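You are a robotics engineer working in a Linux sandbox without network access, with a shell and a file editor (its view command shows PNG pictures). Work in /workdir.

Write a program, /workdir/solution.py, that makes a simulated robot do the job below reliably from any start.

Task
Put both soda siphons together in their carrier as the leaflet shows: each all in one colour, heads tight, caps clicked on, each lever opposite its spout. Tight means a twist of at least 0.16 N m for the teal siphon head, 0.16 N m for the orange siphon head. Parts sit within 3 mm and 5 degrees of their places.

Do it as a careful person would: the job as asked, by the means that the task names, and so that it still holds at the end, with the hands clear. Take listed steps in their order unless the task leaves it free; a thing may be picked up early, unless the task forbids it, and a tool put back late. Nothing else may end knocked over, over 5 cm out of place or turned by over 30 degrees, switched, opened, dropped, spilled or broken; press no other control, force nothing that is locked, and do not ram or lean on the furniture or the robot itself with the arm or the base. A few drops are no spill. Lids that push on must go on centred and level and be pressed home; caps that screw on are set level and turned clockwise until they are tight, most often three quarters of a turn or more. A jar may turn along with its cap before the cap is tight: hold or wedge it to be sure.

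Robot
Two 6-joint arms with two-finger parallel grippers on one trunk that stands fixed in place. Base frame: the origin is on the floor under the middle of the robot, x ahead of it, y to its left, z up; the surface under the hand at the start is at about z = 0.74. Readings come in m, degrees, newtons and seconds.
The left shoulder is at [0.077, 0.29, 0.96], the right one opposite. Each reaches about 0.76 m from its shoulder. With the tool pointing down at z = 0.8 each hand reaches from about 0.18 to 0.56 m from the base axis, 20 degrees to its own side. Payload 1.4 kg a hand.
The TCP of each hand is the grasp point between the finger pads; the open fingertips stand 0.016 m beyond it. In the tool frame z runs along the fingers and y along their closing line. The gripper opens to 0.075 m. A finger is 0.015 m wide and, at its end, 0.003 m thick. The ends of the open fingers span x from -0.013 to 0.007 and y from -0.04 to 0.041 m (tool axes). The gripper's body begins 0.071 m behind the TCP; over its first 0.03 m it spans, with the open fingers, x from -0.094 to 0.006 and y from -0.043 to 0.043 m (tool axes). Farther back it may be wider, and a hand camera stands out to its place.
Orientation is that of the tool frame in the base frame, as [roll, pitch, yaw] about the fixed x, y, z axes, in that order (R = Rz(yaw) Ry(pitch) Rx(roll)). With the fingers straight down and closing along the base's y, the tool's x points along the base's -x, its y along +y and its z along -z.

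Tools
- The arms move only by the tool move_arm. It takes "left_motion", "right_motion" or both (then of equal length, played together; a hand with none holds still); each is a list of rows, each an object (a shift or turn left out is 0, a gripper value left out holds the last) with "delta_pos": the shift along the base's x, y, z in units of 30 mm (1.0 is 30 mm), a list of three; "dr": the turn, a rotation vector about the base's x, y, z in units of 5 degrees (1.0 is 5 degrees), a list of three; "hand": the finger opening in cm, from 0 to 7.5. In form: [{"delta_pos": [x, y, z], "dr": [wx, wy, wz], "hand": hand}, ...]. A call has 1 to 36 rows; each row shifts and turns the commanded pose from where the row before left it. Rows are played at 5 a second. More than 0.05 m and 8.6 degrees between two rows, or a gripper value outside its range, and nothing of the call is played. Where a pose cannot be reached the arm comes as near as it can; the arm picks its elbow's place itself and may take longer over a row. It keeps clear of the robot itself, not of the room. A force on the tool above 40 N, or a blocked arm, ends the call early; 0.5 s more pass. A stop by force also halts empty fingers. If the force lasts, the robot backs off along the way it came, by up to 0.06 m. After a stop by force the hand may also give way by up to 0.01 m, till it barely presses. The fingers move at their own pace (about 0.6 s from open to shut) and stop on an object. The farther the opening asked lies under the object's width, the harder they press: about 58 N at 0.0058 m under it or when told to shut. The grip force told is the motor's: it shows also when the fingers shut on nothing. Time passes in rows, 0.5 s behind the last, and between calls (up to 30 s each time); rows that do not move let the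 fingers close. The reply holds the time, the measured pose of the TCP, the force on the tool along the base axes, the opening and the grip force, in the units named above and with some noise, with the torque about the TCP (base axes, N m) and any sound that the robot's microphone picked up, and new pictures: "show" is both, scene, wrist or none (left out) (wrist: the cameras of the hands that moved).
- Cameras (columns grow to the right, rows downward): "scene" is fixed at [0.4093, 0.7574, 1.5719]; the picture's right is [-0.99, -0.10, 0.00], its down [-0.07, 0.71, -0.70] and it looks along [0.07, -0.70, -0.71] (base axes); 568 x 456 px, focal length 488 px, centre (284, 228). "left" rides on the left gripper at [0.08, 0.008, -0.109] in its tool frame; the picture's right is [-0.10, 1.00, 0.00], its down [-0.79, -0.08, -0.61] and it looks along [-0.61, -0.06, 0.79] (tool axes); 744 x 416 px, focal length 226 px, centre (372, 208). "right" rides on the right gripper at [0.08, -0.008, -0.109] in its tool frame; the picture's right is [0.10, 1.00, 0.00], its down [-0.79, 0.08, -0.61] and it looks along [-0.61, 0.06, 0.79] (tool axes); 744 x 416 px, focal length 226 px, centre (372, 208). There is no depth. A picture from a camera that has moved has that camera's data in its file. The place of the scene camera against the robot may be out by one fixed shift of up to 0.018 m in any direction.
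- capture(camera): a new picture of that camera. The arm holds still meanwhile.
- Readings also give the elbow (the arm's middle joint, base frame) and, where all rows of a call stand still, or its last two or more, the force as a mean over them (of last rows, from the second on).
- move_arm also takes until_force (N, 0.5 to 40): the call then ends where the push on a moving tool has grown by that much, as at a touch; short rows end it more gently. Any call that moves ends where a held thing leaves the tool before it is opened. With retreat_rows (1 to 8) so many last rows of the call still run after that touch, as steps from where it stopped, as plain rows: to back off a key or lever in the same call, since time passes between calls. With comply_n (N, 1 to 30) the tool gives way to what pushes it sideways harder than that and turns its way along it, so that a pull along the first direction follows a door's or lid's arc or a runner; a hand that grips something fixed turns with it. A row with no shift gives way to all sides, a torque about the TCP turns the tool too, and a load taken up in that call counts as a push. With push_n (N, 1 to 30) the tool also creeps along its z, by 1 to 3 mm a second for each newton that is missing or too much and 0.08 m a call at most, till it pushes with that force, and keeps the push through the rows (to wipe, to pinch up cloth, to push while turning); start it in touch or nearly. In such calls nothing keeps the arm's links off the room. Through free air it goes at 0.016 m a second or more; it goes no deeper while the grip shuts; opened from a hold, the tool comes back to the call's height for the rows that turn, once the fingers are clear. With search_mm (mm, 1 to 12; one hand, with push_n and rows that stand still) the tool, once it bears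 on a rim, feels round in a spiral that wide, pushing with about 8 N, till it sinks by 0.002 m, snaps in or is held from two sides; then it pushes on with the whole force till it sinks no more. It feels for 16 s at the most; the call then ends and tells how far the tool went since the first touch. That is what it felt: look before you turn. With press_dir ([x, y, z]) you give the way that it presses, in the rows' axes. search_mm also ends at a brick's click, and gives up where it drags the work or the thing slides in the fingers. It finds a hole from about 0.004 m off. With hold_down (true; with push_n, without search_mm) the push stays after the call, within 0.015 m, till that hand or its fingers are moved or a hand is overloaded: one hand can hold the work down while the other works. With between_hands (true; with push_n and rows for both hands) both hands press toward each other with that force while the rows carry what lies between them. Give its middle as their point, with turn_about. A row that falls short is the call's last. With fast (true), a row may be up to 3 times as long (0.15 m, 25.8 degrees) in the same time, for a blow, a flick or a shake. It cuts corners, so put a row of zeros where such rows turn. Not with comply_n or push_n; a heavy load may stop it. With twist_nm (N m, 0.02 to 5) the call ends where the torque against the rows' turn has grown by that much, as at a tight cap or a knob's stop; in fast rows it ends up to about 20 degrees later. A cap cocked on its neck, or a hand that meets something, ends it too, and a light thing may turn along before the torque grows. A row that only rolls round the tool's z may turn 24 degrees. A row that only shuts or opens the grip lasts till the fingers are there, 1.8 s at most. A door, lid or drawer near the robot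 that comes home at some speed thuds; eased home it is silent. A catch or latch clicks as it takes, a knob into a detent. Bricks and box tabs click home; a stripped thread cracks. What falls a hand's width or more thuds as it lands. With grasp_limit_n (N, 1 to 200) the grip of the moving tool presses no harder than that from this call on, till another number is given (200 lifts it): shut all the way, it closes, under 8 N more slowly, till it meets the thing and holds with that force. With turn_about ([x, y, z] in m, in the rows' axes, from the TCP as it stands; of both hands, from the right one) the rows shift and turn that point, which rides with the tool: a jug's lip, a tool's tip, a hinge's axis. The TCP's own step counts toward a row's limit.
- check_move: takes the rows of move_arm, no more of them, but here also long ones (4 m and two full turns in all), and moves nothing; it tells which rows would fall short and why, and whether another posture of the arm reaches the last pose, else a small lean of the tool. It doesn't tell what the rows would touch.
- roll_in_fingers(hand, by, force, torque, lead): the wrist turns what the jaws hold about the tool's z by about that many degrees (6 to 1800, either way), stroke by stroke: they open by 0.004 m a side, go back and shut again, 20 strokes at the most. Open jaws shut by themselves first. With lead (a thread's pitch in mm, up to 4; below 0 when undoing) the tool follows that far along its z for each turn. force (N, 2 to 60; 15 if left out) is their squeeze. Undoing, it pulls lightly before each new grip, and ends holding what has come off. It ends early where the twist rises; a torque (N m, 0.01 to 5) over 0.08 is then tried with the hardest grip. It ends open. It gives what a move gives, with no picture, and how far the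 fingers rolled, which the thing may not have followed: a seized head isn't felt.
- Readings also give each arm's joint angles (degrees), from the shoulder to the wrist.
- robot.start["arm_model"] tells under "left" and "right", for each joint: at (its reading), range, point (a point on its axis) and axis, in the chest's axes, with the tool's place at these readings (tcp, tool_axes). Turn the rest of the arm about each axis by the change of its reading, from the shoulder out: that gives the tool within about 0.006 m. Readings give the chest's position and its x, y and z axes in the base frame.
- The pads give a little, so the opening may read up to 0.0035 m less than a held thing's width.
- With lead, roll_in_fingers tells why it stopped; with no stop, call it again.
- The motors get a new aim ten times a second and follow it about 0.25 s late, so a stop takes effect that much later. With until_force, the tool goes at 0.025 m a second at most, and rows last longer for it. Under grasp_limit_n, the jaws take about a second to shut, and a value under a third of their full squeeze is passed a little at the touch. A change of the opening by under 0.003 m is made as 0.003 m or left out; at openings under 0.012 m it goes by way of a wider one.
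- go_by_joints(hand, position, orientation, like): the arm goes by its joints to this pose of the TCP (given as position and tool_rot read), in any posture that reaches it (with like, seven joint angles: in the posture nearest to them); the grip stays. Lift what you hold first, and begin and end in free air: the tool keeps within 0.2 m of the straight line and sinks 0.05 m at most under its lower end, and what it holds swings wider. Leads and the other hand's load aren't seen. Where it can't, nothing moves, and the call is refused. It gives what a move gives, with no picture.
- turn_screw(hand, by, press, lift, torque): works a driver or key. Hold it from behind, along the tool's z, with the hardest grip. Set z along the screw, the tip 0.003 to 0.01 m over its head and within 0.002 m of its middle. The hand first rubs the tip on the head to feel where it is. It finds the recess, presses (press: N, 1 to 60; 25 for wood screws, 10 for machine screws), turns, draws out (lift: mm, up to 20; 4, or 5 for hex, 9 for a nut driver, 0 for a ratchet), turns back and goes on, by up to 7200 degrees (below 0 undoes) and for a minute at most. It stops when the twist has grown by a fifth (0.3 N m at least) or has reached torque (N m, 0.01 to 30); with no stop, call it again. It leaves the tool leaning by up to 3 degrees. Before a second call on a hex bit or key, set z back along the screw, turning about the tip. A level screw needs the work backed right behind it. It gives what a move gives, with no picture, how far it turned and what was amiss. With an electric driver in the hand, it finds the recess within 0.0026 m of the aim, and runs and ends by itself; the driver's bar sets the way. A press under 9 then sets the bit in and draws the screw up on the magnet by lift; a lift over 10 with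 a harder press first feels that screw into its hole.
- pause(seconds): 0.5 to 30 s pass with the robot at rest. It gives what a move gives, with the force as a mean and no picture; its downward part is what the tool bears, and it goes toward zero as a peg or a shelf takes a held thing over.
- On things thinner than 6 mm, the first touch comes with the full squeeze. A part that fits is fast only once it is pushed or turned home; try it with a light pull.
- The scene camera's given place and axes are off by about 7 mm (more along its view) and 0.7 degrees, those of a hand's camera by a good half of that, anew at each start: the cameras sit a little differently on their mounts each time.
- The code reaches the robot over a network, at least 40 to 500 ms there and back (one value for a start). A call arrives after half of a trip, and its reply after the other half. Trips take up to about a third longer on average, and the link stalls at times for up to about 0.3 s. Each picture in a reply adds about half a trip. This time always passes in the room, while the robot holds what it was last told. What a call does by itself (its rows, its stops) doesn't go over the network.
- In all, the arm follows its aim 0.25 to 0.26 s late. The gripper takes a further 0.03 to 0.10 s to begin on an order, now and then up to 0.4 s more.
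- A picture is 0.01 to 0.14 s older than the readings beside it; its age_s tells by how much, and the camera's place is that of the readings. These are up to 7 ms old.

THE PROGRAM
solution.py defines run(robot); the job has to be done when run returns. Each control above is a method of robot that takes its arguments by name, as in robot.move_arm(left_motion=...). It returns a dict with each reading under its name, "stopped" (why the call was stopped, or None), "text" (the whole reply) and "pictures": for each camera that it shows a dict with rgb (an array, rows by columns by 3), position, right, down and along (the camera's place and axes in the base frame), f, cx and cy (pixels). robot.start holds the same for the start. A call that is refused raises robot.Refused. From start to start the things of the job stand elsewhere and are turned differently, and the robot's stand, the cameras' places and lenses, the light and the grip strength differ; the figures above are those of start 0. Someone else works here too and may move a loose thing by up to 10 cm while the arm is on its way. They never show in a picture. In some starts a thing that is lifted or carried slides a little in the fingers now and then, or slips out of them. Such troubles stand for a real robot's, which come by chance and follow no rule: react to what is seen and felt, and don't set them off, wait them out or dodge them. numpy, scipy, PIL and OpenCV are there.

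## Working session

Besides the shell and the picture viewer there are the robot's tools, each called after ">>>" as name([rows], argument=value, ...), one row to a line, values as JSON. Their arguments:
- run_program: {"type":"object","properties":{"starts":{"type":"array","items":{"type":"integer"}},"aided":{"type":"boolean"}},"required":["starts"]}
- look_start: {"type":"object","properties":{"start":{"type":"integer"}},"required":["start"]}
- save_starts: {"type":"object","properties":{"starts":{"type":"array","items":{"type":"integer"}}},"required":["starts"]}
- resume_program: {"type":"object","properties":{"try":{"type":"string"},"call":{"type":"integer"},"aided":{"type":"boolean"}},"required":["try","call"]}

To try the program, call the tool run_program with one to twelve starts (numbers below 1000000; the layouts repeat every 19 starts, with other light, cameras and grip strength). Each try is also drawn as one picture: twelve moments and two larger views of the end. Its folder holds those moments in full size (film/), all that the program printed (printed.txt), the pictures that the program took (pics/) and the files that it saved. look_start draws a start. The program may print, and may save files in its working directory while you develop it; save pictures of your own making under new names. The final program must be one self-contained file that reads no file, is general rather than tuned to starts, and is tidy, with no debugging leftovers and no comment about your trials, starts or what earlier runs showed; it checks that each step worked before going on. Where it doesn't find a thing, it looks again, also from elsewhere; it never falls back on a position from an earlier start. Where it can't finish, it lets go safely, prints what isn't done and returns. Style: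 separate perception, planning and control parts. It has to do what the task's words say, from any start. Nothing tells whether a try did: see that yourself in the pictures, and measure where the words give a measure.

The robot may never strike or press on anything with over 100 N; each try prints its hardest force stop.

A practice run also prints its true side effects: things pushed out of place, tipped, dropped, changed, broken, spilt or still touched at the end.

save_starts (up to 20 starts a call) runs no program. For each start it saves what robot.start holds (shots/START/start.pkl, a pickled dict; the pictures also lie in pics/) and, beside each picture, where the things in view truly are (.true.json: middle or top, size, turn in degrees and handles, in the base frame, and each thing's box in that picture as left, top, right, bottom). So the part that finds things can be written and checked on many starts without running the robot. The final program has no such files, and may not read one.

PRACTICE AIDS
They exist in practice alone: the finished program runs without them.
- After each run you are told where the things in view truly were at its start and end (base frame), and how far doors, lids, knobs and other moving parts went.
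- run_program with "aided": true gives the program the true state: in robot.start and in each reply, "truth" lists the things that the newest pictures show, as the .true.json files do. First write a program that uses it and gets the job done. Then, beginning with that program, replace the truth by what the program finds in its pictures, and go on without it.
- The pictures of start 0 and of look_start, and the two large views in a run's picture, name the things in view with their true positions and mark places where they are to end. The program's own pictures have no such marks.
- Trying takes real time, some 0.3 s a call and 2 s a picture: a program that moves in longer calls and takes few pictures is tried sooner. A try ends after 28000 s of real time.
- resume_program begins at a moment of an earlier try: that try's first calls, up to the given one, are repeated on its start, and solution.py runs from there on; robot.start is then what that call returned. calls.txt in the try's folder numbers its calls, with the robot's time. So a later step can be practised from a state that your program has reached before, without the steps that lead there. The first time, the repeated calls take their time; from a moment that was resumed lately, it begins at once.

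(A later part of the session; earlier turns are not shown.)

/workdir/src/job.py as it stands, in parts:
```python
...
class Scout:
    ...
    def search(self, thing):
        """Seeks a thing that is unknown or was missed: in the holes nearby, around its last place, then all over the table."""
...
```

>>> run_program(starts=[418,419,420,421,422,423,424,425,426,427,428,429])

```text
start 418: the program ran to its end; ended at 2151 s after 957 calls; force stops 0; side effects: none; picture: runs/043_start418/film.png
truly, at the start (base frame, m): teal siphon bottle middle [0.461, 0.403, 0.817], turned -59.0 degrees; rubber neck seal middle [0.484, 0.303, 0.747], turned 65.0 degrees; dip tube middle [0.479, -0.183, 0.819], turned -115.0 degrees; brass valve pin middle [0.449, 0.036, 0.756], turned 96.0 degrees; orange siphon bottle middle [0.564, 0.221, 0.817], turned 79.0 degrees; rubber neck seal middle [0.41, 0.047, 0.747], turned 91.0 degrees; dip tube middle [0.452, -0.241, 0.819], turned -115.0 degrees; brass valve pin middle [0.545, -0.345, 0.756], turned 4.0 degrees; teal siphon head middle [0.625, -0.257, 0.756], turned 91.0 degrees; teal lever cap middle [0.635, -0.171, 0.754], turned 176.0 degrees; orange siphon head middle [0.687, -0.354, 0.756], turned 22.0 degrees; orange lever cap middle [0.454, -0.34, 0.754], turned 94.0 degrees; siphon carrier middle [0.55, 0.02, 0.762], turned -90.0 degrees; tube stand middle [0.466, -0.212, 0.769], turned -115.0 degrees
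truly, at the end (base frame, m): teal siphon bottle middle [0.55, 0.084, 0.829], turned 37.0 degrees; orange siphon bottle middle [0.549, -0.041, 0.829], turned 131.0 degrees; teal siphon head middle [0.534, 0.084, 0.925], turned -90.0 degrees; teal lever cap middle [0.564, 0.084, 0.957], turned -89.0 degrees; orange siphon head middle [0.534, -0.041, 0.925], turned -90.0 degrees; orange lever cap middle [0.564, -0.04, 0.957], turned -89.0 degrees; tube stand middle [0.466, -0.211, 0.769], turned -115.0 degrees
Setback: the wood carrier isn't where it was
Setback: the red seal isn't where it was

start 419: the program ran to its end; ended at 1409 s after 892 calls; force stops 0; side effects: none; picture: runs/043_start419/film.png
truly, at the start (base frame, m): teal siphon bottle middle [0.526, 0.494, 0.817], turned 115.0 degrees; rubber neck seal middle [0.458, 0.333, 0.747], turned -131.0 degrees; dip tube middle [0.599, -0.089, 0.819], turned -98.0 degrees; brass valve pin middle [0.387, -0.023, 0.756], turned -84.0 degrees; orange siphon bottle middle [0.337, 0.138, 0.817], turned -58.0 degrees; rubber neck seal middle [0.405, 0.263, 0.747], turned 148.0 degrees; dip tube middle [0.59, -0.152, 0.819], turned -98.0 degrees; brass valve pin middle [0.498, 0.24, 0.756], turned -63.0 degrees; teal siphon head middle [0.481, 0.023, 0.756], turned 12.0 degrees; teal lever cap middle [0.482, 0.118, 0.754], turned -131.0 degrees; orange siphon head middle [0.283, -0.196, 0.756], turned -145.0 degrees; orange lever cap middle [0.413, -0.091, 0.754], turned 161.0 degrees; siphon carrier middle [0.6, 0.17, 0.762], turned -90.0 degrees; tube stand middle [0.594, -0.121, 0.769], turned -98.0 degrees
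truly, at the end (base frame, m): teal siphon bottle middle [0.6, 0.234, 0.829], turned -151.0 degrees; orange siphon bottle middle [0.6, 0.109, 0.829], turned 32.0 degrees; teal siphon head middle [0.585, 0.233, 0.925], turned -88.0 degrees; teal lever cap middle [0.615, 0.234, 0.957], turned -89.0 degrees; orange siphon head middle [0.585, 0.109, 0.925], turned -90.0 degrees; orange lever cap middle [0.615, 0.11, 0.957], turned -90.0 degrees
Setback: the orange cap doesn't go in

start 420: the program ran to its end; ended at 1865 s after 887 calls; force stops 0; side effects: none; picture: runs/043_start420/film.png
truly, at the start (base frame, m): teal siphon bottle middle [0.41, 0.137, 0.817], turned 29.0 degrees; rubber neck seal middle [0.279, -0.048, 0.747], turned 179.0 degrees; dip tube middle [0.438, -0.241, 0.819], turned -94.0 degrees; brass valve pin middle [0.566, -0.286, 0.756], turned -85.0 degrees; orange siphon bottle middle [0.628, 0.259, 0.817], turned 171.0 degrees; rubber neck seal middle [0.255, 0.195, 0.747], turned -103.0 degrees; dip tube middle [0.433, -0.305, 0.819], turned -94.0 degrees; brass valve pin middle [0.611, -0.312, 0.756], turned -25.0 degrees; teal siphon head middle [0.438, -0.394, 0.756], turned 9.0 degrees; teal lever cap middle [0.336, -0.254, 0.754], turned 14.0 degrees; orange siphon head middle [0.301, -0.406, 0.756], turned -91.0 degrees; orange lever cap middle [0.469, -0.488, 0.754], turned -168.0 degrees; tube stand middle [0.435, -0.273, 0.769], turned -94.0 degrees; siphon carrier middle [0.55, -0.08, 0.762], turned -90.0 degrees
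truly, at the end (base frame, m): teal siphon bottle middle [0.549, -0.017, 0.829], turned 104.0 degrees; orange siphon bottle middle [0.551, -0.142, 0.829], turned -134.0 degrees; teal siphon head middle [0.534, -0.018, 0.925], turned -88.0 degrees; teal lever cap middle [0.564, -0.017, 0.957], turned -90.0 degrees; orange siphon head middle [0.536, -0.142, 0.925], turned -87.0 degrees; orange lever cap middle [0.566, -0.141, 0.957], turned -88.0 degrees; tube stand middle [0.436, -0.273, 0.769], turned -94.0 degrees

start 421: the program ran to its end; ended at 2004 s after 1010 calls; force stops 0; side effects: none; picture: runs/043_start421/film.png
truly, at the start (base frame, m): teal siphon bottle middle [0.405, 0.448, 0.817], turned 5.0 degrees; rubber neck seal middle [0.539, 0.252, 0.747], turned -95.0 degrees; dip tube middle [0.504, -0.126, 0.819], turned -89.0 degrees; brass valve pin middle [0.433, 0.305, 0.756], turned 40.0 degrees; orange siphon bottle middle [0.377, 0.141, 0.817], turned -118.0 degrees; rubber neck seal middle [0.654, -0.139, 0.747], turned -45.0 degrees; dip tube middle [0.505, -0.19, 0.819], turned -89.0 degrees; brass valve pin middle [0.479, -0.062, 0.756], turned 176.0 degrees; teal siphon head middle [0.601, -0.279, 0.756], turned 86.0 degrees; teal lever cap middle [0.442, 0.022, 0.754], turned -153.0 degrees; orange siphon head middle [0.778, -0.176, 0.756], turned 141.0 degrees; orange lever cap middle [0.475, -0.295, 0.754], turned 141.0 degrees; tube stand middle [0.505, -0.158, 0.769], turned -89.0 degrees; siphon carrier middle [0.6, 0.07, 0.762], turned -90.0 degrees
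truly, at the end (base frame, m): teal siphon bottle middle [0.6, 0.134, 0.829], turned 117.0 degrees; orange siphon bottle middle [0.599, 0.008, 0.829], turned 24.0 degrees; teal siphon head middle [0.585, 0.134, 0.925], turned -90.0 degrees; teal lever cap middle [0.615, 0.134, 0.957], turned -90.0 degrees; orange siphon head middle [0.583, 0.009, 0.925], turned -91.0 degrees; orange lever cap middle [0.613, 0.008, 0.957], turned -90.0 degrees

start 422: the program ran to its end; ended at 1448 s after 862 calls; force stops 0; side effects: none; picture: runs/043_start422/film.png
truly, at the start (base frame, m): teal siphon bottle middle [0.426, 0.13, 0.817], turned 154.0 degrees; rubber neck seal middle [0.472, 0.248, 0.747], turned -75.0 degrees; dip tube middle [0.468, -0.203, 0.819], turned -81.0 degrees; brass valve pin middle [0.284, -0.326, 0.756], turned -143.0 degrees; orange siphon bottle middle [0.597, 0.193, 0.817], turned -86.0 degrees; rubber neck seal middle [0.403, -0.125, 0.747], turned 164.0 degrees; dip tube middle [0.478, -0.266, 0.819], turned -81.0 degrees; brass valve pin middle [0.321, -0.104, 0.756], turned 125.0 degrees; teal siphon head middle [0.281, -0.191, 0.756], turned -138.0 degrees; teal lever cap middle [0.411, -0.016, 0.754], turned -11.0 degrees; orange siphon head middle [0.506, -0.535, 0.756], turned -70.0 degrees; orange lever cap middle [0.577, -0.334, 0.754], turned -132.0 degrees; tube stand middle [0.473, -0.235, 0.769], turned -81.0 degrees; siphon carrier middle [0.55, -0.03, 0.762], turned -90.0 degrees
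truly, at the end (base frame, m): teal siphon bottle middle [0.549, 0.032, 0.829], turned -119.0 degrees; orange siphon bottle middle [0.548, -0.092, 0.829], turned -95.0 degrees; teal siphon head middle [0.534, 0.032, 0.925], turned -90.0 degrees; teal lever cap middle [0.564, 0.032, 0.957], turned -90.0 degrees; orange siphon head middle [0.533, -0.092, 0.925], turned -91.0 degrees; orange lever cap middle [0.563, -0.092, 0.957], turned -91.0 degrees; tube stand middle [0.473, -0.235, 0.769], turned -81.0 degrees

start 423: the program ran to its end; ended at 1694 s after 1005 calls; force stops 0; side effects: none; picture: runs/043_start423/film.png
truly, at the start (base frame, m): teal siphon bottle middle [0.321, 0.178, 0.817], turned 81.0 degrees; rubber neck seal middle [0.62, 0.263, 0.747], turned -106.0 degrees; dip tube middle [0.486, -0.11, 0.819], turned -90.0 degrees; brass valve pin middle [0.51, 0.122, 0.756], turned -146.0 degrees; orange siphon bottle middle [0.499, 0.335, 0.817], turned -110.0 degrees; rubber neck seal middle [0.493, 0.244, 0.747], turned 115.0 degrees; dip tube middle [0.486, -0.174, 0.819], turned -90.0 degrees; brass valve pin middle [0.525, -0.266, 0.756], turned -128.0 degrees; teal siphon head middle [0.384, -0.197, 0.756], turned 138.0 degrees; teal lever cap middle [0.644, -0.152, 0.754], turned -108.0 degrees; orange siphon head middle [0.468, -0.327, 0.756], turned -176.0 degrees; orange lever cap middle [0.471, 0.037, 0.754], turned 43.0 degrees; tube stand middle [0.486, -0.142, 0.769], turned -90.0 degrees; siphon carrier middle [0.6, 0.07, 0.762], turned -90.0 degrees
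truly, at the end (base frame, m): teal siphon bottle middle [0.601, 0.131, 0.829], turned 175.0 degrees; orange siphon bottle middle [0.601, 0.009, 0.829], turned -60.0 degrees; teal siphon head middle [0.586, 0.13, 0.925], turned -87.0 degrees; teal lever cap middle [0.616, 0.132, 0.957], turned -87.0 degrees; orange siphon head middle [0.585, 0.009, 0.925], turned -90.0 degrees; orange lever cap middle [0.615, 0.009, 0.957], turned -91.0 degrees
Setback: stopped in row 7 (right hand): the held thing left the tool; the commanded pose is now the measured one
Setback: the teal cap is nowhere to be seen

start 424: the program ran to its end; ended at 1498 s after 909 calls; force stops 0; side effects: none; picture: runs/043_start424/film.png
truly, at the start (base frame, m): teal siphon bottle middle [0.504, 0.135, 0.817], turned 48.0 degrees; rubber neck seal middle [0.331, 0.07, 0.747], turned -35.0 degrees; dip tube middle [0.39, -0.304, 0.819], turned -94.0 degrees; brass valve pin middle [0.355, -0.167, 0.756], turned 117.0 degrees; orange siphon bottle middle [0.279, 0.155, 0.817], turned 113.0 degrees; rubber neck seal middle [0.413, -0.18, 0.747], turned 92.0 degrees; dip tube middle [0.385, -0.368, 0.819], turned -94.0 degrees; brass valve pin middle [0.465, -0.329, 0.756], turned 170.0 degrees; teal siphon head middle [0.281, -0.544, 0.756], turned 134.0 degrees; teal lever cap middle [0.533, -0.308, 0.754], turned -82.0 degrees; orange siphon head middle [0.478, -0.559, 0.756], turned 17.0 degrees; orange lever cap middle [0.624, -0.394, 0.754], turned 172.0 degrees; tube stand middle [0.387, -0.336, 0.769], turned -94.0 degrees; siphon carrier middle [0.5, -0.13, 0.762], turned -90.0 degrees
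truly, at the end (base frame, m): teal siphon bottle middle [0.499, -0.067, 0.829], turned 123.0 degrees; orange siphon bottle middle [0.498, -0.191, 0.829], turned 162.0 degrees; teal siphon head middle [0.484, -0.067, 0.925], turned -89.0 degrees; teal lever cap middle [0.514, -0.067, 0.957], turned -88.0 degrees; orange siphon head middle [0.483, -0.191, 0.925], turned -90.0 degrees; orange lever cap middle [0.513, -0.191, 0.957], turned -90.0 degrees; tube stand middle [0.389, -0.336, 0.769], turned -94.0 degrees
Setback: the teal bottle doesn't go in
Setback: stopped in row 6 (right hand): the held thing left the tool; the commanded pose is now the measured one
Setback: the teal cap isn't where it was

start 425: the program ran to its end; ended at 1682 s after 853 calls; force stops 0; side effects: none; picture: runs/043_start425/film.png
truly, at the start (base frame, m): teal siphon bottle middle [0.661, 0.285, 0.817], turned 161.0 degrees; rubber neck seal middle [0.42, 0.181, 0.747], turned 4.0 degrees; dip tube middle [0.453, -0.297, 0.819], turned -79.0 degrees; brass valve pin middle [0.397, -0.212, 0.756], turned -176.0 degrees; orange siphon bottle middle [0.377, 0.267, 0.817], turned 59.0 degrees; rubber neck seal middle [0.469, 0.107, 0.747], turned 71.0 degrees; dip tube middle [0.465, -0.36, 0.819], turned -79.0 degrees; brass valve pin middle [0.513, 0.159, 0.756], turned -99.0 degrees; teal siphon head middle [0.399, -0.451, 0.756], turned 67.0 degrees; teal lever cap middle [0.639, -0.373, 0.754], turned -109.0 degrees; orange siphon head middle [0.287, -0.202, 0.756], turned 140.0 degrees; orange lever cap middle [0.639, -0.464, 0.754], turned 30.0 degrees; siphon carrier middle [0.55, -0.08, 0.762], turned -90.0 degrees; tube stand middle [0.459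, -0.328, 0.769], turned -79.0 degrees
truly, at the end (base frame, m): teal siphon bottle middle [0.549, -0.017, 0.829], turned -153.0 degrees; orange siphon bottle middle [0.549, -0.141, 0.829], turned 116.0 degrees; teal siphon head middle [0.533, -0.017, 0.925], turned -90.0 degrees; teal lever cap middle [0.563, -0.017, 0.957], turned -90.0 degrees; orange siphon head middle [0.534, -0.14, 0.925], turned -92.0 degrees; orange lever cap middle [0.564, -0.141, 0.957], turned -92.0 degrees; tube stand middle [0.459, -0.329, 0.769], turned -79.0 degrees

start 426: the program ran to its end; ended at 1855 s after 1116 calls; force stops 0; side effects: none; picture: runs/043_start426/film.png
truly, at the start (base frame, m): teal siphon bottle middle [0.444, 0.383, 0.817], turned -128.0 degrees; rubber neck seal middle [0.431, 0.067, 0.747], turned 159.0 degrees; dip tube middle [0.492, -0.031, 0.819], turned -84.0 degrees; brass valve pin middle [0.505, 0.022, 0.756], turned 135.0 degrees; orange siphon bottle middle [0.428, 0.239, 0.817], turned -142.0 degrees; rubber neck seal middle [0.636, 0.414, 0.747], turned -61.0 degrees; dip tube middle [0.498, -0.095, 0.819], turned -84.0 degrees; brass valve pin middle [0.427, 0.114, 0.756], turned -59.0 degrees; teal siphon head middle [0.485, -0.205, 0.756], turned 117.0 degrees; teal lever cap middle [0.576, -0.34, 0.754], turned -112.0 degrees; orange siphon head middle [0.635, -0.007, 0.756], turned -180.0 degrees; orange lever cap middle [0.646, -0.131, 0.754], turned 66.0 degrees; tube stand middle [0.495, -0.063, 0.769], turned -84.0 degrees
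truly, at the end (base frame, m): teal siphon bottle middle [0.599, 0.233, 0.829], turned -73.0 degrees; orange siphon bottle middle [0.6, 0.11, 0.829], turned -40.0 degrees; teal siphon head middle [0.584, 0.234, 0.925], turned -91.0 degrees; teal lever cap middle [0.614, 0.233, 0.957], turned -91.0 degrees; orange siphon head middle [0.584, 0.11, 0.925], turned -91.0 degrees; orange lever cap middle [0.614, 0.109, 0.957], turned -91.0 degrees
Setback: the red seal isn't where it was
Setback: the white tube doesn't go in
Setback: the white tube doesn't go in
Setback: the wood carrier isn't where it was

start 427: the program ran to its end; ended at 1536 s after 925 calls; force stops 0; side effects: none; picture: runs/043_start427/film.png
truly, at the start (base frame, m): teal siphon bottle middle [0.367, 0.195, 0.817], turned 176.0 degrees; rubber neck seal middle [0.5, 0.16, 0.747], turned -10.0 degrees; dip tube middle [0.494, -0.119, 0.819], turned -92.0 degrees; brass valve pin middle [0.487, 0.043, 0.756], turned 86.0 degrees; orange siphon bottle middle [0.61, 0.33, 0.817], turned -28.0 degrees; rubber neck seal middle [0.386, 0.413, 0.747], turned -69.0 degrees; dip tube middle [0.492, -0.183, 0.819], turned -92.0 degrees; brass valve pin middle [0.562, -0.146, 0.756], turned -77.0 degrees; teal siphon head middle [0.614, -0.264, 0.756], turned -165.0 degrees; teal lever cap middle [0.433, -0.04, 0.754], turned -70.0 degrees; orange siphon head middle [0.55, -0.38, 0.756], turned -56.0 degrees; orange lever cap middle [0.319, -0.149, 0.754], turned 114.0 degrees; tube stand middle [0.493, -0.151, 0.769], turned -92.0 degrees; siphon carrier middle [0.6, 0.07, 0.762], turned -90.0 degrees
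truly, at the end (base frame, m): orange siphon bottle middle [0.6, 0.008, 0.829], turned 87.0 degrees; teal siphon head middle [0.585, 0.133, 0.925], turned -89.0 degrees; teal lever cap middle [0.615, 0.134, 0.957], turned -89.0 degrees; orange siphon head middle [0.585, 0.008, 0.925], turned -90.0 degrees; orange lever cap middle [0.615, 0.009, 0.957], turned -90.0 degrees
Setback: the orange cap isn't where it was

start 428: the program ran to its end; ended at 1708 s after 899 calls; force stops 0; side effects: none; picture: runs/043_start428/film.png
truly, at the start (base frame, m): teal siphon bottle middle [0.422, 0.138, 0.817], turned 77.0 degrees; rubber neck seal middle [0.582, 0.268, 0.747], turned -115.0 degrees; dip tube middle [0.534, -0.316, 0.819], turned -93.0 degrees; brass valve pin middle [0.459, -0.034, 0.756], turned 42.0 degrees; orange siphon bottle middle [0.565, 0.139, 0.817], turned 4.0 degrees; rubber neck seal middle [0.452, 0.219, 0.747], turned -75.0 degrees; dip tube middle [0.531, -0.38, 0.819], turned -93.0 degrees; brass valve pin middle [0.436, -0.163, 0.756], turned 53.0 degrees; teal siphon head middle [0.765, -0.343, 0.756], turned -57.0 degrees; teal lever cap middle [0.451, -0.105, 0.754], turned -73.0 degrees; orange siphon head middle [0.405, -0.252, 0.756], turned 29.0 degrees; orange lever cap middle [0.483, -0.489, 0.754], turned 5.0 degrees; tube stand middle [0.532, -0.348, 0.769], turned -93.0 degrees; siphon carrier middle [0.6, -0.08, 0.762], turned -90.0 degrees
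truly, at the end (base frame, m): teal siphon bottle middle [0.599, -0.019, 0.829], turned -132.0 degrees; orange siphon bottle middle [0.6, -0.14, 0.829], turned 75.0 degrees; teal siphon head middle [0.583, -0.019, 0.925], turned -91.0 degrees; teal lever cap middle [0.613, -0.019, 0.957], turned -91.0 degrees; orange siphon head middle [0.585, -0.14, 0.925], turned -91.0 degrees; orange lever cap middle [0.615, -0.14, 0.957], turned -90.0 degrees; tube stand middle [0.532, -0.348, 0.769], turned -93.0 degrees
Setback: the orange cap isn't where it was

start 429: the program ran to its end; ended at 1754 s after 971 calls; force stops 0; side effects: none; picture: runs/043_start429/film.png
truly, at the start (base frame, m): teal siphon bottle middle [0.294, 0.173, 0.817], turned 22.0 degrees; rubber neck seal middle [0.363, -0.134, 0.747], turned 20.0 degrees; dip tube middle [0.366, -0.215, 0.819], turned -118.0 degrees; brass valve pin middle [0.261, -0.333, 0.756], turned 114.0 degrees; orange siphon bottle middle [0.401, 0.341, 0.817], turned 26.0 degrees; rubber neck seal middle [0.426, 0.16, 0.747], turned 88.0 degrees; dip tube middle [0.336, -0.272, 0.819], turned -118.0 degrees; brass valve pin middle [0.482, 0.11, 0.756], turned 162.0 degrees; teal siphon head middle [0.412, -0.624, 0.756], turned -123.0 degrees; teal lever cap middle [0.374, -0.007, 0.754], turned 34.0 degrees; orange siphon head middle [0.387, -0.469, 0.756], turned -154.0 degrees; orange lever cap middle [0.539, -0.313, 0.754], turned 65.0 degrees; tube stand middle [0.351, -0.244, 0.769], turned -118.0 degrees; siphon carrier middle [0.5, -0.08, 0.762], turned -90.0 degrees; soda siphon leaflet middle [0.697, -0.015, 0.873], turned -86.0 degrees
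truly, at the end (base frame, m): teal siphon bottle middle [0.498, -0.018, 0.829], turned 141.0 degrees; orange siphon bottle middle [0.5, -0.143, 0.829], turned 6.0 degrees; teal siphon head middle [0.483, -0.018, 0.925], turned -90.0 degrees; teal lever cap middle [0.513, -0.018, 0.957], turned -90.0 degrees; orange siphon head middle [0.485, -0.143, 0.925], turned -91.0 degrees; orange lever cap middle [0.515, -0.143, 0.957], turned -90.0 degrees; tube stand middle [0.351, -0.243, 0.769], turned -117.0 degrees
Setback: stopped in row 6 (right hand): the held thing left the tool; the commanded pose is now the measured one
Setback: the red seal isn't where it was
```

```bash
cd /workdir; ls runs/043_start418 runs/043_start418/film; python3 - <<'E'
from PIL import Image
im=Image.open('runs/043_start418/film.png'); print(im.size)
E
cmp solution.py runs/043_start418/solution.py && echo same; cp solution.py solution_final_043.py; grep -c "Not done" runs/043_*/printed.txt; tail -3 runs/043_start418/calls.txt; ls runs/043_start418/pics | tail -6
```

```text
runs/043_start418:
calls.txt
film
film.png
pics
printed.txt
solution.py

runs/043_start418/film:
00_0s.png
01_64s.png
02_164s.png
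03_286s.png
04_547s.png
05_773s.png
06_954s.png
07_1191s.png
08_1587s.png
09_1782s.png
10_1965s.png
11_2151s.png
(1280, 1000)
same
runs/043_start418/printed.txt:0
runs/043_start419/printed.txt:0
runs/043_start420/printed.txt:0
runs/043_start421/printed.txt:0
runs/043_start422/printed.txt:0
runs/043_start423/printed.txt:0
runs/043_start424/printed.txt:0
runs/043_start425/printed.txt:0
runs/043_start426/printed.txt:0
runs/043_start427/printed.txt:0
runs/043_start428/printed.txt:0
runs/043_start429/printed.txt:0
955 2136.9 s capture
956 2145.4 s move_arm
957 2150.9 s move_arm
989_left.json
989_left.png
992_left.json
992_left.png
993_right.json
993_right.png
```

View /workdir/runs/043_start427/film.png

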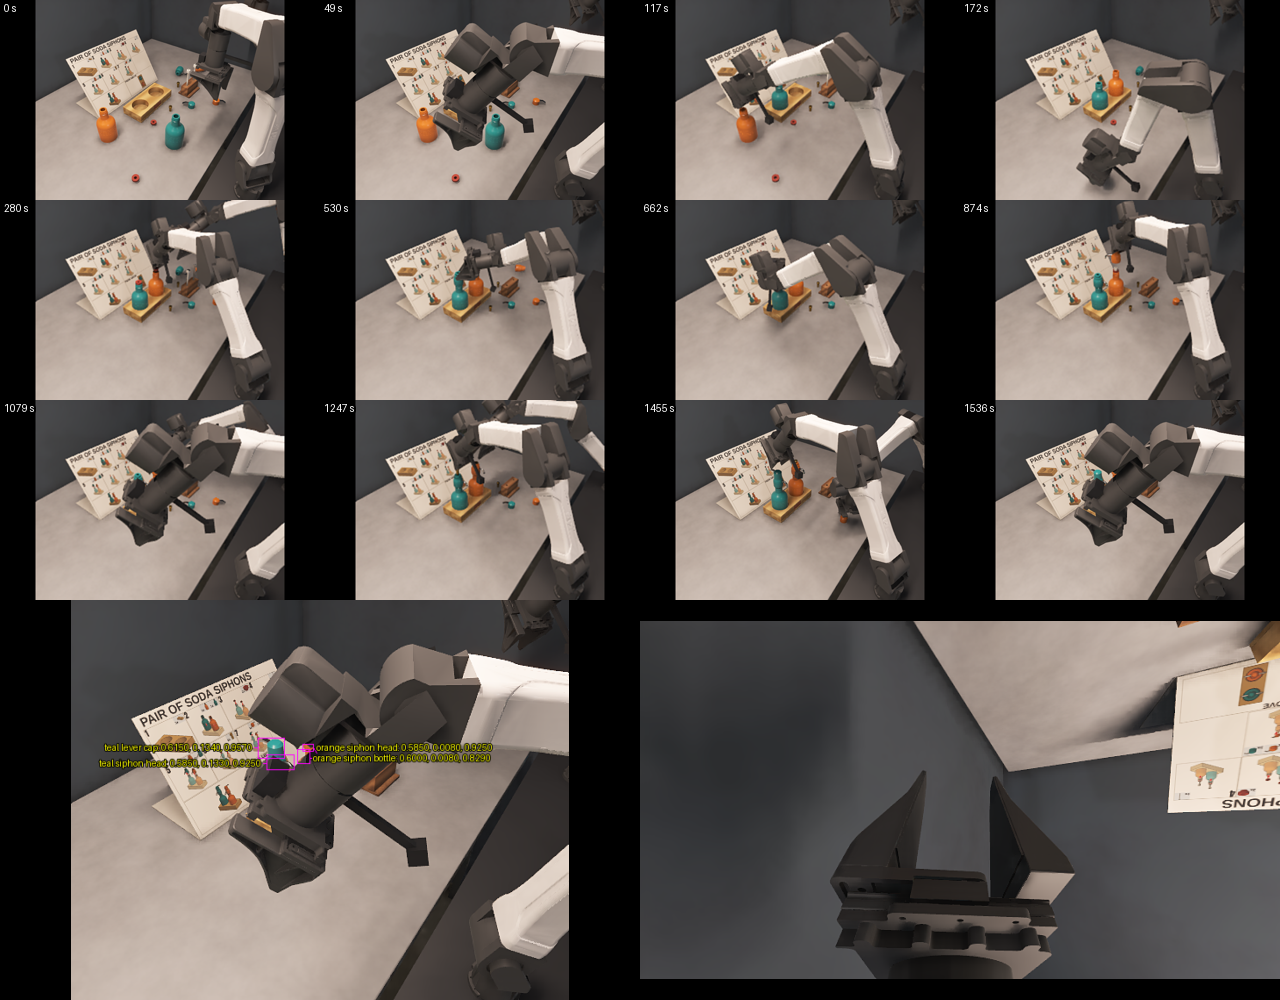

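```bash
cd /workdir; python3 - <<'E'
from PIL import Image, ImageDraw
import glob, json, numpy as np, re
ims=[]
for s in range(418,430):
    fs=sorted(glob.glob(f'runs/043_start{s}/pics/*.png'),key=lambda f:int(re.search(r'/(\d+)_[a-z]+\.png',f).group(1)))
    fs=[f for f in fs if 'scene' not in f][-1]
    im=Image.open(fs).convert('RGB').rotate(180).resize((558,312)); ImageDraw.Draw(im).text((4,4),f'{s} {fs.split("/")[-1]}',fill=(255,255,0)); ims.append(im)
M=Image.new('RGB',(558*3,312*4))
for k,i in enumerate(ims): M.paste(i,(k%3*558,k//3*312))
M.save('v/end043.png')
E
```

```text
(no output)
```

View /workdir/v/end043.png

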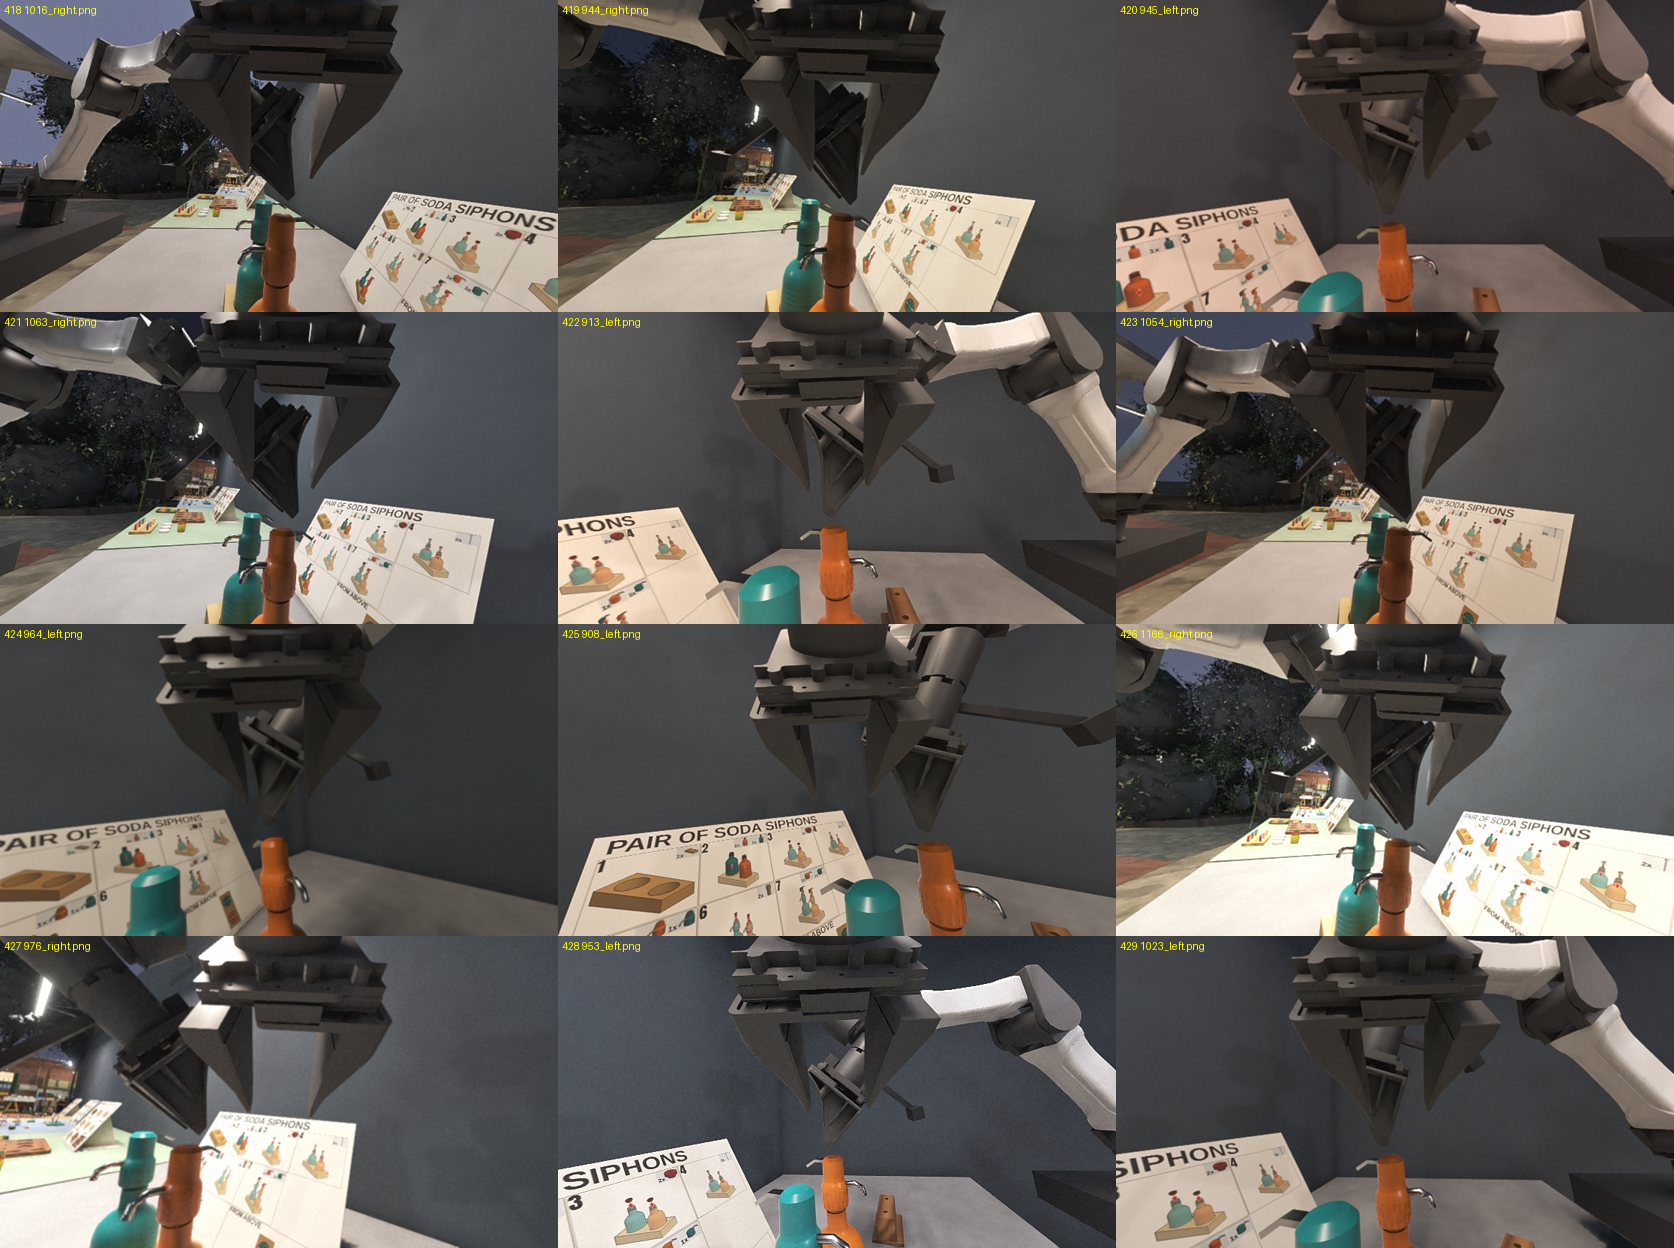

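>>> run_program(starts=[430,431,432,433,434,435,436])

```text
start 430: the program ran to its end; ended at 1734 s after 997 calls; force stops 0; side effects: none; picture: runs/044_start430/film.png
truly, at the start (base frame, m): teal siphon bottle middle [0.486, 0.554, 0.817], turned -39.0 degrees; rubber neck seal middle [0.561, 0.254, 0.747], turned -50.0 degrees; dip tube middle [0.506, -0.145, 0.819], turned -111.0 degrees; brass valve pin middle [0.37, -0.001, 0.756], turned 61.0 degrees; orange siphon bottle middle [0.362, 0.144, 0.817], turned -17.0 degrees; rubber neck seal middle [0.305, 0.028, 0.747], turned 114.0 degrees; dip tube middle [0.482, -0.205, 0.819], turned -111.0 degrees; brass valve pin middle [0.44, 0.241, 0.756], turned -8.0 degrees; teal siphon head middle [0.676, -0.139, 0.756], turned -5.0 degrees; teal lever cap middle [0.477, -0.345, 0.754], turned 38.0 degrees; orange siphon head middle [0.715, -0.311, 0.756], turned 60.0 degrees; orange lever cap middle [0.478, 0.01, 0.754], turned 9.0 degrees; tube stand middle [0.494, -0.175, 0.769], turned -111.0 degrees; siphon carrier middle [0.6, 0.07, 0.762], turned -90.0 degrees
truly, at the end (base frame, m): teal siphon bottle middle [0.599, 0.132, 0.829], turned 16.0 degrees; orange siphon bottle middle [0.6, 0.009, 0.829], turned 101.0 degrees; teal siphon head middle [0.584, 0.132, 0.925], turned -90.0 degrees; teal lever cap middle [0.614, 0.132, 0.957], turned -89.0 degrees; orange siphon head middle [0.584, 0.01, 0.925], turned -91.0 degrees; orange lever cap middle [0.614, 0.009, 0.957], turned -91.0 degrees; tube stand middle [0.494, -0.175, 0.769], turned -112.0 degrees

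start 431: the program ran to its end; ended at 1407 s after 881 calls; force stops 0; side effects: none; picture: runs/044_start431/film.png
truly, at the start (base frame, m): teal siphon bottle middle [0.422, 0.27, 0.817], turned 77.0 degrees; rubber neck seal middle [0.539, -0.194, 0.747], turned -140.0 degrees; dip tube middle [0.466, -0.19, 0.819], turned -91.0 degrees; brass valve pin middle [0.336, -0.239, 0.756], turned 97.0 degrees; orange siphon bottle middle [0.725, 0.2, 0.817], turned 157.0 degrees; rubber neck seal middle [0.525, 0.371, 0.747], turned 99.0 degrees; dip tube middle [0.465, -0.254, 0.819], turned -91.0 degrees; brass valve pin middle [0.392, -0.232, 0.756], turned 42.0 degrees; teal siphon head middle [0.478, -0.386, 0.756], turned -28.0 degrees; teal lever cap middle [0.653, -0.302, 0.754], turned -82.0 degrees; orange siphon head middle [0.735, -0.195, 0.756], turned -101.0 degrees; orange lever cap middle [0.626, -0.386, 0.754], turned 87.0 degrees; tube stand middle [0.466, -0.222, 0.769], turned -91.0 degrees; siphon carrier middle [0.6, -0.03, 0.762], turned -90.0 degrees
truly, at the end (base frame, m): teal siphon bottle middle [0.599, 0.033, 0.829], turned 137.0 degrees; orange siphon bottle middle [0.599, -0.091, 0.829], turned -109.0 degrees; teal siphon head middle [0.584, 0.033, 0.925], turned -91.0 degrees; teal lever cap middle [0.614, 0.032, 0.957], turned -91.0 degrees; orange siphon head middle [0.584, -0.091, 0.925], turned -89.0 degrees; orange lever cap middle [0.614, -0.09, 0.957], turned -89.0 degrees; tube stand middle [0.466, -0.222, 0.769], turned -91.0 degrees

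start 432: the program ran to its end; ended at 1633 s after 959 calls; force stops 0; side effects: none; picture: runs/044_start432/film.png
truly, at the start (base frame, m): teal siphon bottle middle [0.387, 0.267, 0.817], turned -144.0 degrees; rubber neck seal middle [0.512, 0.048, 0.747], turned -26.0 degrees; dip tube middle [0.515, -0.305, 0.819], turned -77.0 degrees; brass valve pin middle [0.395, -0.373, 0.756], turned -103.0 degrees; orange siphon bottle middle [0.703, 0.208, 0.817], turned -178.0 degrees; rubber neck seal middle [0.352, 0.084, 0.747], turned 3.0 degrees; dip tube middle [0.529, -0.368, 0.819], turned -77.0 degrees; brass valve pin middle [0.449, -0.056, 0.756], turned 130.0 degrees; teal siphon head middle [0.417, -0.607, 0.756], turned -110.0 degrees; teal lever cap middle [0.474, -0.223, 0.754], turned -171.0 degrees; orange siphon head middle [0.318, -0.309, 0.756], turned -139.0 degrees; orange lever cap middle [0.761, -0.51, 0.754], turned -36.0 degrees; tube stand middle [0.522, -0.336, 0.769], turned -77.0 degrees; siphon carrier middle [0.6, -0.13, 0.762], turned -90.0 degrees
truly, at the end (base frame, m): teal siphon bottle middle [0.599, -0.067, 0.829], turned -158.0 degrees; orange siphon bottle middle [0.598, -0.193, 0.829], turned -103.0 degrees; teal siphon head middle [0.583, -0.068, 0.925], turned -89.0 degrees; teal lever cap middle [0.613, -0.067, 0.957], turned -89.0 degrees; orange siphon head middle [0.583, -0.193, 0.925], turned -90.0 degrees; orange lever cap middle [0.613, -0.193, 0.957], turned -91.0 degrees; tube stand middle [0.522, -0.336, 0.769], turned -78.0 degrees
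Setback: the teal head isn't where it was

start 433: the program ran to its end; ended at 1788 s after 894 calls; force stops 0; side effects: none; picture: runs/044_start433/film.png
truly, at the start (base frame, m): teal siphon bottle middle [0.627, 0.298, 0.817], turned 22.0 degrees; rubber neck seal middle [0.333, -0.101, 0.747], turned 124.0 degrees; dip tube middle [0.46, -0.287, 0.819], turned -95.0 degrees; brass valve pin middle [0.453, 0.021, 0.756], turned -17.0 degrees; orange siphon bottle middle [0.373, 0.181, 0.817], turned -75.0 degrees; rubber neck seal middle [0.615, 0.111, 0.747], turned -76.0 degrees; dip tube middle [0.454, -0.351, 0.819], turned -95.0 degrees; brass valve pin middle [0.504, -0.045, 0.756], turned 128.0 degrees; teal siphon head middle [0.413, -0.205, 0.756], turned -113.0 degrees; teal lever cap middle [0.501, -0.511, 0.754], turned 104.0 degrees; orange siphon head middle [0.582, -0.344, 0.756], turned 158.0 degrees; orange lever cap middle [0.702, -0.448, 0.754], turned -43.0 degrees; tube stand middle [0.457, -0.319, 0.769], turned -95.0 degrees; siphon carrier middle [0.6, -0.13, 0.762], turned -90.0 degrees
truly, at the end (base frame, m): teal siphon bottle middle [0.599, -0.068, 0.829], turned 94.0 degrees; orange siphon bottle middle [0.6, -0.191, 0.829], turned -3.0 degrees; teal siphon head middle [0.583, -0.067, 0.925], turned -91.0 degrees; teal lever cap middle [0.613, -0.068, 0.957], turned -91.0 degrees; orange siphon head middle [0.584, -0.19, 0.925], turned -91.0 degrees; orange lever cap middle [0.614, -0.191, 0.957], turned -91.0 degrees; tube stand middle [0.458, -0.319, 0.769], turned -95.0 degrees
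Setback: the red seal isn't where it was

start 434: the program ran to its end; ended at 1543 s after 910 calls; force stops 0; side effects: none; picture: runs/044_start434/film.png
truly, at the start (base frame, m): teal siphon bottle middle [0.509, 0.421, 0.817], turned 168.0 degrees; rubber neck seal middle [0.551, 0.192, 0.747], turned -74.0 degrees; dip tube middle [0.516, -0.208, 0.819], turned -76.0 degrees; brass valve pin middle [0.312, -0.162, 0.756], turned 95.0 degrees; orange siphon bottle middle [0.401, 0.183, 0.817], turned 56.0 degrees; rubber neck seal middle [0.426, 0.068, 0.747], turned -18.0 degrees; dip tube middle [0.532, -0.27, 0.819], turned -76.0 degrees; brass valve pin middle [0.395, -0.117, 0.756], turned 134.0 degrees; teal siphon head middle [0.305, -0.381, 0.756], turned -130.0 degrees; teal lever cap middle [0.385, -0.031, 0.754], turned 104.0 degrees; orange siphon head middle [0.634, -0.335, 0.756], turned 5.0 degrees; orange lever cap middle [0.64, -0.166, 0.754], turned 19.0 degrees; tube stand middle [0.524, -0.239, 0.769], turned -76.0 degrees; siphon carrier middle [0.6, 0.02, 0.762], turned -90.0 degrees
truly, at the end (base frame, m): teal siphon bottle middle [0.599, 0.083, 0.829], turned -88.0 degrees; orange siphon bottle middle [0.598, -0.042, 0.829], turned 131.0 degrees; teal siphon head middle [0.584, 0.083, 0.925], turned -91.0 degrees; teal lever cap middle [0.614, 0.083, 0.957], turned -90.0 degrees; orange siphon head middle [0.583, -0.042, 0.925], turned -90.0 degrees; orange lever cap middle [0.613, -0.042, 0.957], turned -90.0 degrees; tube stand middle [0.524, -0.239, 0.769], turned -76.0 degrees

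start 435: the program ran to its end; ended at 1332 s after 812 calls; force stops 0; side effects: none; picture: runs/044_start435/film.png
truly, at the start (base frame, m): teal siphon bottle middle [0.523, 0.207, 0.817], turned -140.0 degrees; rubber neck seal middle [0.308, 0.176, 0.747], turned 151.0 degrees; dip tube middle [0.385, -0.288, 0.819], turned -97.0 degrees; brass valve pin middle [0.385, 0.025, 0.756], turned -74.0 degrees; orange siphon bottle middle [0.397, 0.159, 0.817], turned 0.0 degrees; rubber neck seal middle [0.377, -0.122, 0.747], turned 118.0 degrees; dip tube middle [0.378, -0.351, 0.819], turned -97.0 degrees; brass valve pin middle [0.259, -0.183, 0.756], turned -52.0 degrees; teal siphon head middle [0.354, -0.191, 0.756], turned 101.0 degrees; teal lever cap middle [0.537, -0.351, 0.754], turned -60.0 degrees; orange siphon head middle [0.254, -0.459, 0.756], turned 158.0 degrees; orange lever cap middle [0.456, -0.48, 0.754], turned -127.0 degrees; tube stand middle [0.381, -0.32, 0.769], turned -97.0 degrees; siphon carrier middle [0.5, -0.08, 0.762], turned -90.0 degrees
truly, at the end (base frame, m): teal siphon bottle middle [0.5, -0.017, 0.829], turned -72.0 degrees; orange siphon bottle middle [0.499, -0.141, 0.829], turned 72.0 degrees; teal siphon head middle [0.485, -0.017, 0.925], turned -89.0 degrees; teal lever cap middle [0.515, -0.017, 0.957], turned -90.0 degrees; orange siphon head middle [0.484, -0.141, 0.925], turned -90.0 degrees; orange lever cap middle [0.514, -0.141, 0.957], turned -90.0 degrees; tube stand middle [0.383, -0.32, 0.769], turned -96.0 degrees

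start 436: the program ran to its end; ended at 1481 s after 921 calls; force stops 0; side effects: none; picture: runs/044_start436/film.png
truly, at the start (base frame, m): teal siphon bottle middle [0.451, 0.198, 0.817], turned -126.0 degrees; rubber neck seal middle [0.49, -0.149, 0.747], turned 1.0 degrees; dip tube middle [0.435, -0.211, 0.819], turned -81.0 degrees; brass valve pin middle [0.713, -0.127, 0.756], turned -14.0 degrees; orange siphon bottle middle [0.629, 0.088, 0.817], turned 65.0 degrees; rubber neck seal middle [0.391, 0.042, 0.747], turned 147.0 degrees; dip tube middle [0.445, -0.274, 0.819], turned -81.0 degrees; brass valve pin middle [0.575, -0.342, 0.756], turned 118.0 degrees; teal siphon head middle [0.625, -0.51, 0.756], turned -178.0 degrees; teal lever cap middle [0.421, -0.101, 0.754], turned 31.0 degrees; orange siphon head middle [0.44, -0.447, 0.756], turned -9.0 degrees; orange lever cap middle [0.542, -0.662, 0.754], turned -179.0 degrees; tube stand middle [0.44, -0.243, 0.769], turned -81.0 degrees; siphon carrier middle [0.6, -0.13, 0.762], turned -90.0 degrees
truly, at the end (base frame, m): teal siphon bottle middle [0.601, -0.067, 0.829], turned -98.0 degrees; orange siphon bottle middle [0.599, -0.191, 0.829], turned 140.0 degrees; teal siphon head middle [0.586, -0.067, 0.925], turned -90.0 degrees; teal lever cap middle [0.616, -0.067, 0.957], turned -90.0 degrees; orange siphon head middle [0.583, -0.191, 0.925], turned -90.0 degrees; orange lever cap middle [0.613, -0.191, 0.957], turned -91.0 degrees; tube stand middle [0.441, -0.243, 0.769], turned -80.0 degrees
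Setback: the orange cap isn't where it was
```

```bash
cd /workdir; python3 - <<'E'
from PIL import Image, ImageDraw
import glob, re
def key(f): return int(re.search(r'/(\d+)_[a-z]+\.png',f).group(1))
ims=[]
for s in range(430,437):
    f=[f for f in sorted(glob.glob(f'runs/044_start{s}/pics/*.png'),key=key) if 'scene' not in f][-1]
    im=Image.open(f).convert('RGB').rotate(180).resize((496,277)); ImageDraw.Draw(im).text((4,4),f'{s}',fill=(255,255,0)); ims.append(im)
M=Image.new('RGB',(496*3,277*3))
for k,i in enumerate(ims): M.paste(i,(k%3*496,k//3*277))
M.save('v/end044.png')
ims=[]
for d in sorted(glob.glob('runs/04[34]_start*')):
    f=[f for f in sorted(glob.glob(d+'/pics/*.png'),key=key) if 'scene' in f][-1]
    im=Image.open(f).convert('RGB'); im=im.resize((380,305)); ImageDraw.Draw(im).text((4,4),d[-3:],fill=(255,255,0)); ims.append(im)
M=Image.new('RGB',(380*5,305*4))
for k,i in enumerate(ims): M.paste(i,(k%5*380,k//5*305))
M.save('v/scene_last.png')
E
cmp solution.py runs/044_start430/solution.py && echo same file; cat runs/04[34]_*/printed.txt | grep -c "Not done"; sed -n 1,10p solution.py; grep -n -i "print(\|debug\|todo\|start [0-9]\|earlier run\|practice\|truth" solution.py
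```

```text
same file
0
"""Puts two soda siphons together in their carrier, step by step as the leaflet shows.

Models      rigid poses, the arms' kinematics, and the shapes of the parts and the hands
Perception  one joint estimate of the things' poses and the arms' errors, fitted to every picture
Planning    grasps, places to take hold anew, viewpoints and free paths
Control     moves that allow for soft, sticking joints
The job     the leaflet's steps, each checked before the next

Lengths are in metres (outlines of shapes in millimetres) and angles in radians.
"""
320:        todo = np.nonzero(t < end)[0]
321:        while len(todo):
322:            gap = self.distance(points[todo] + rays[todo] * t[todo, None]) - np.minimum(margin, 0.2 * t[todo])
323:            hidden[todo[gap < 0]] = True
324:            t[todo] += np.maximum(gap, 2 * MM)
325:            todo = todo[(gap >= 0) & (t[todo] < end[todo])]
2563:            print(f"Not done: the {part.name} has locked with its lever not quite opposite the spout")
2750:            print(f'Setback: {setback}')
2771:            print(f'Not done: {step.name} of the {step.colour} siphon')
```

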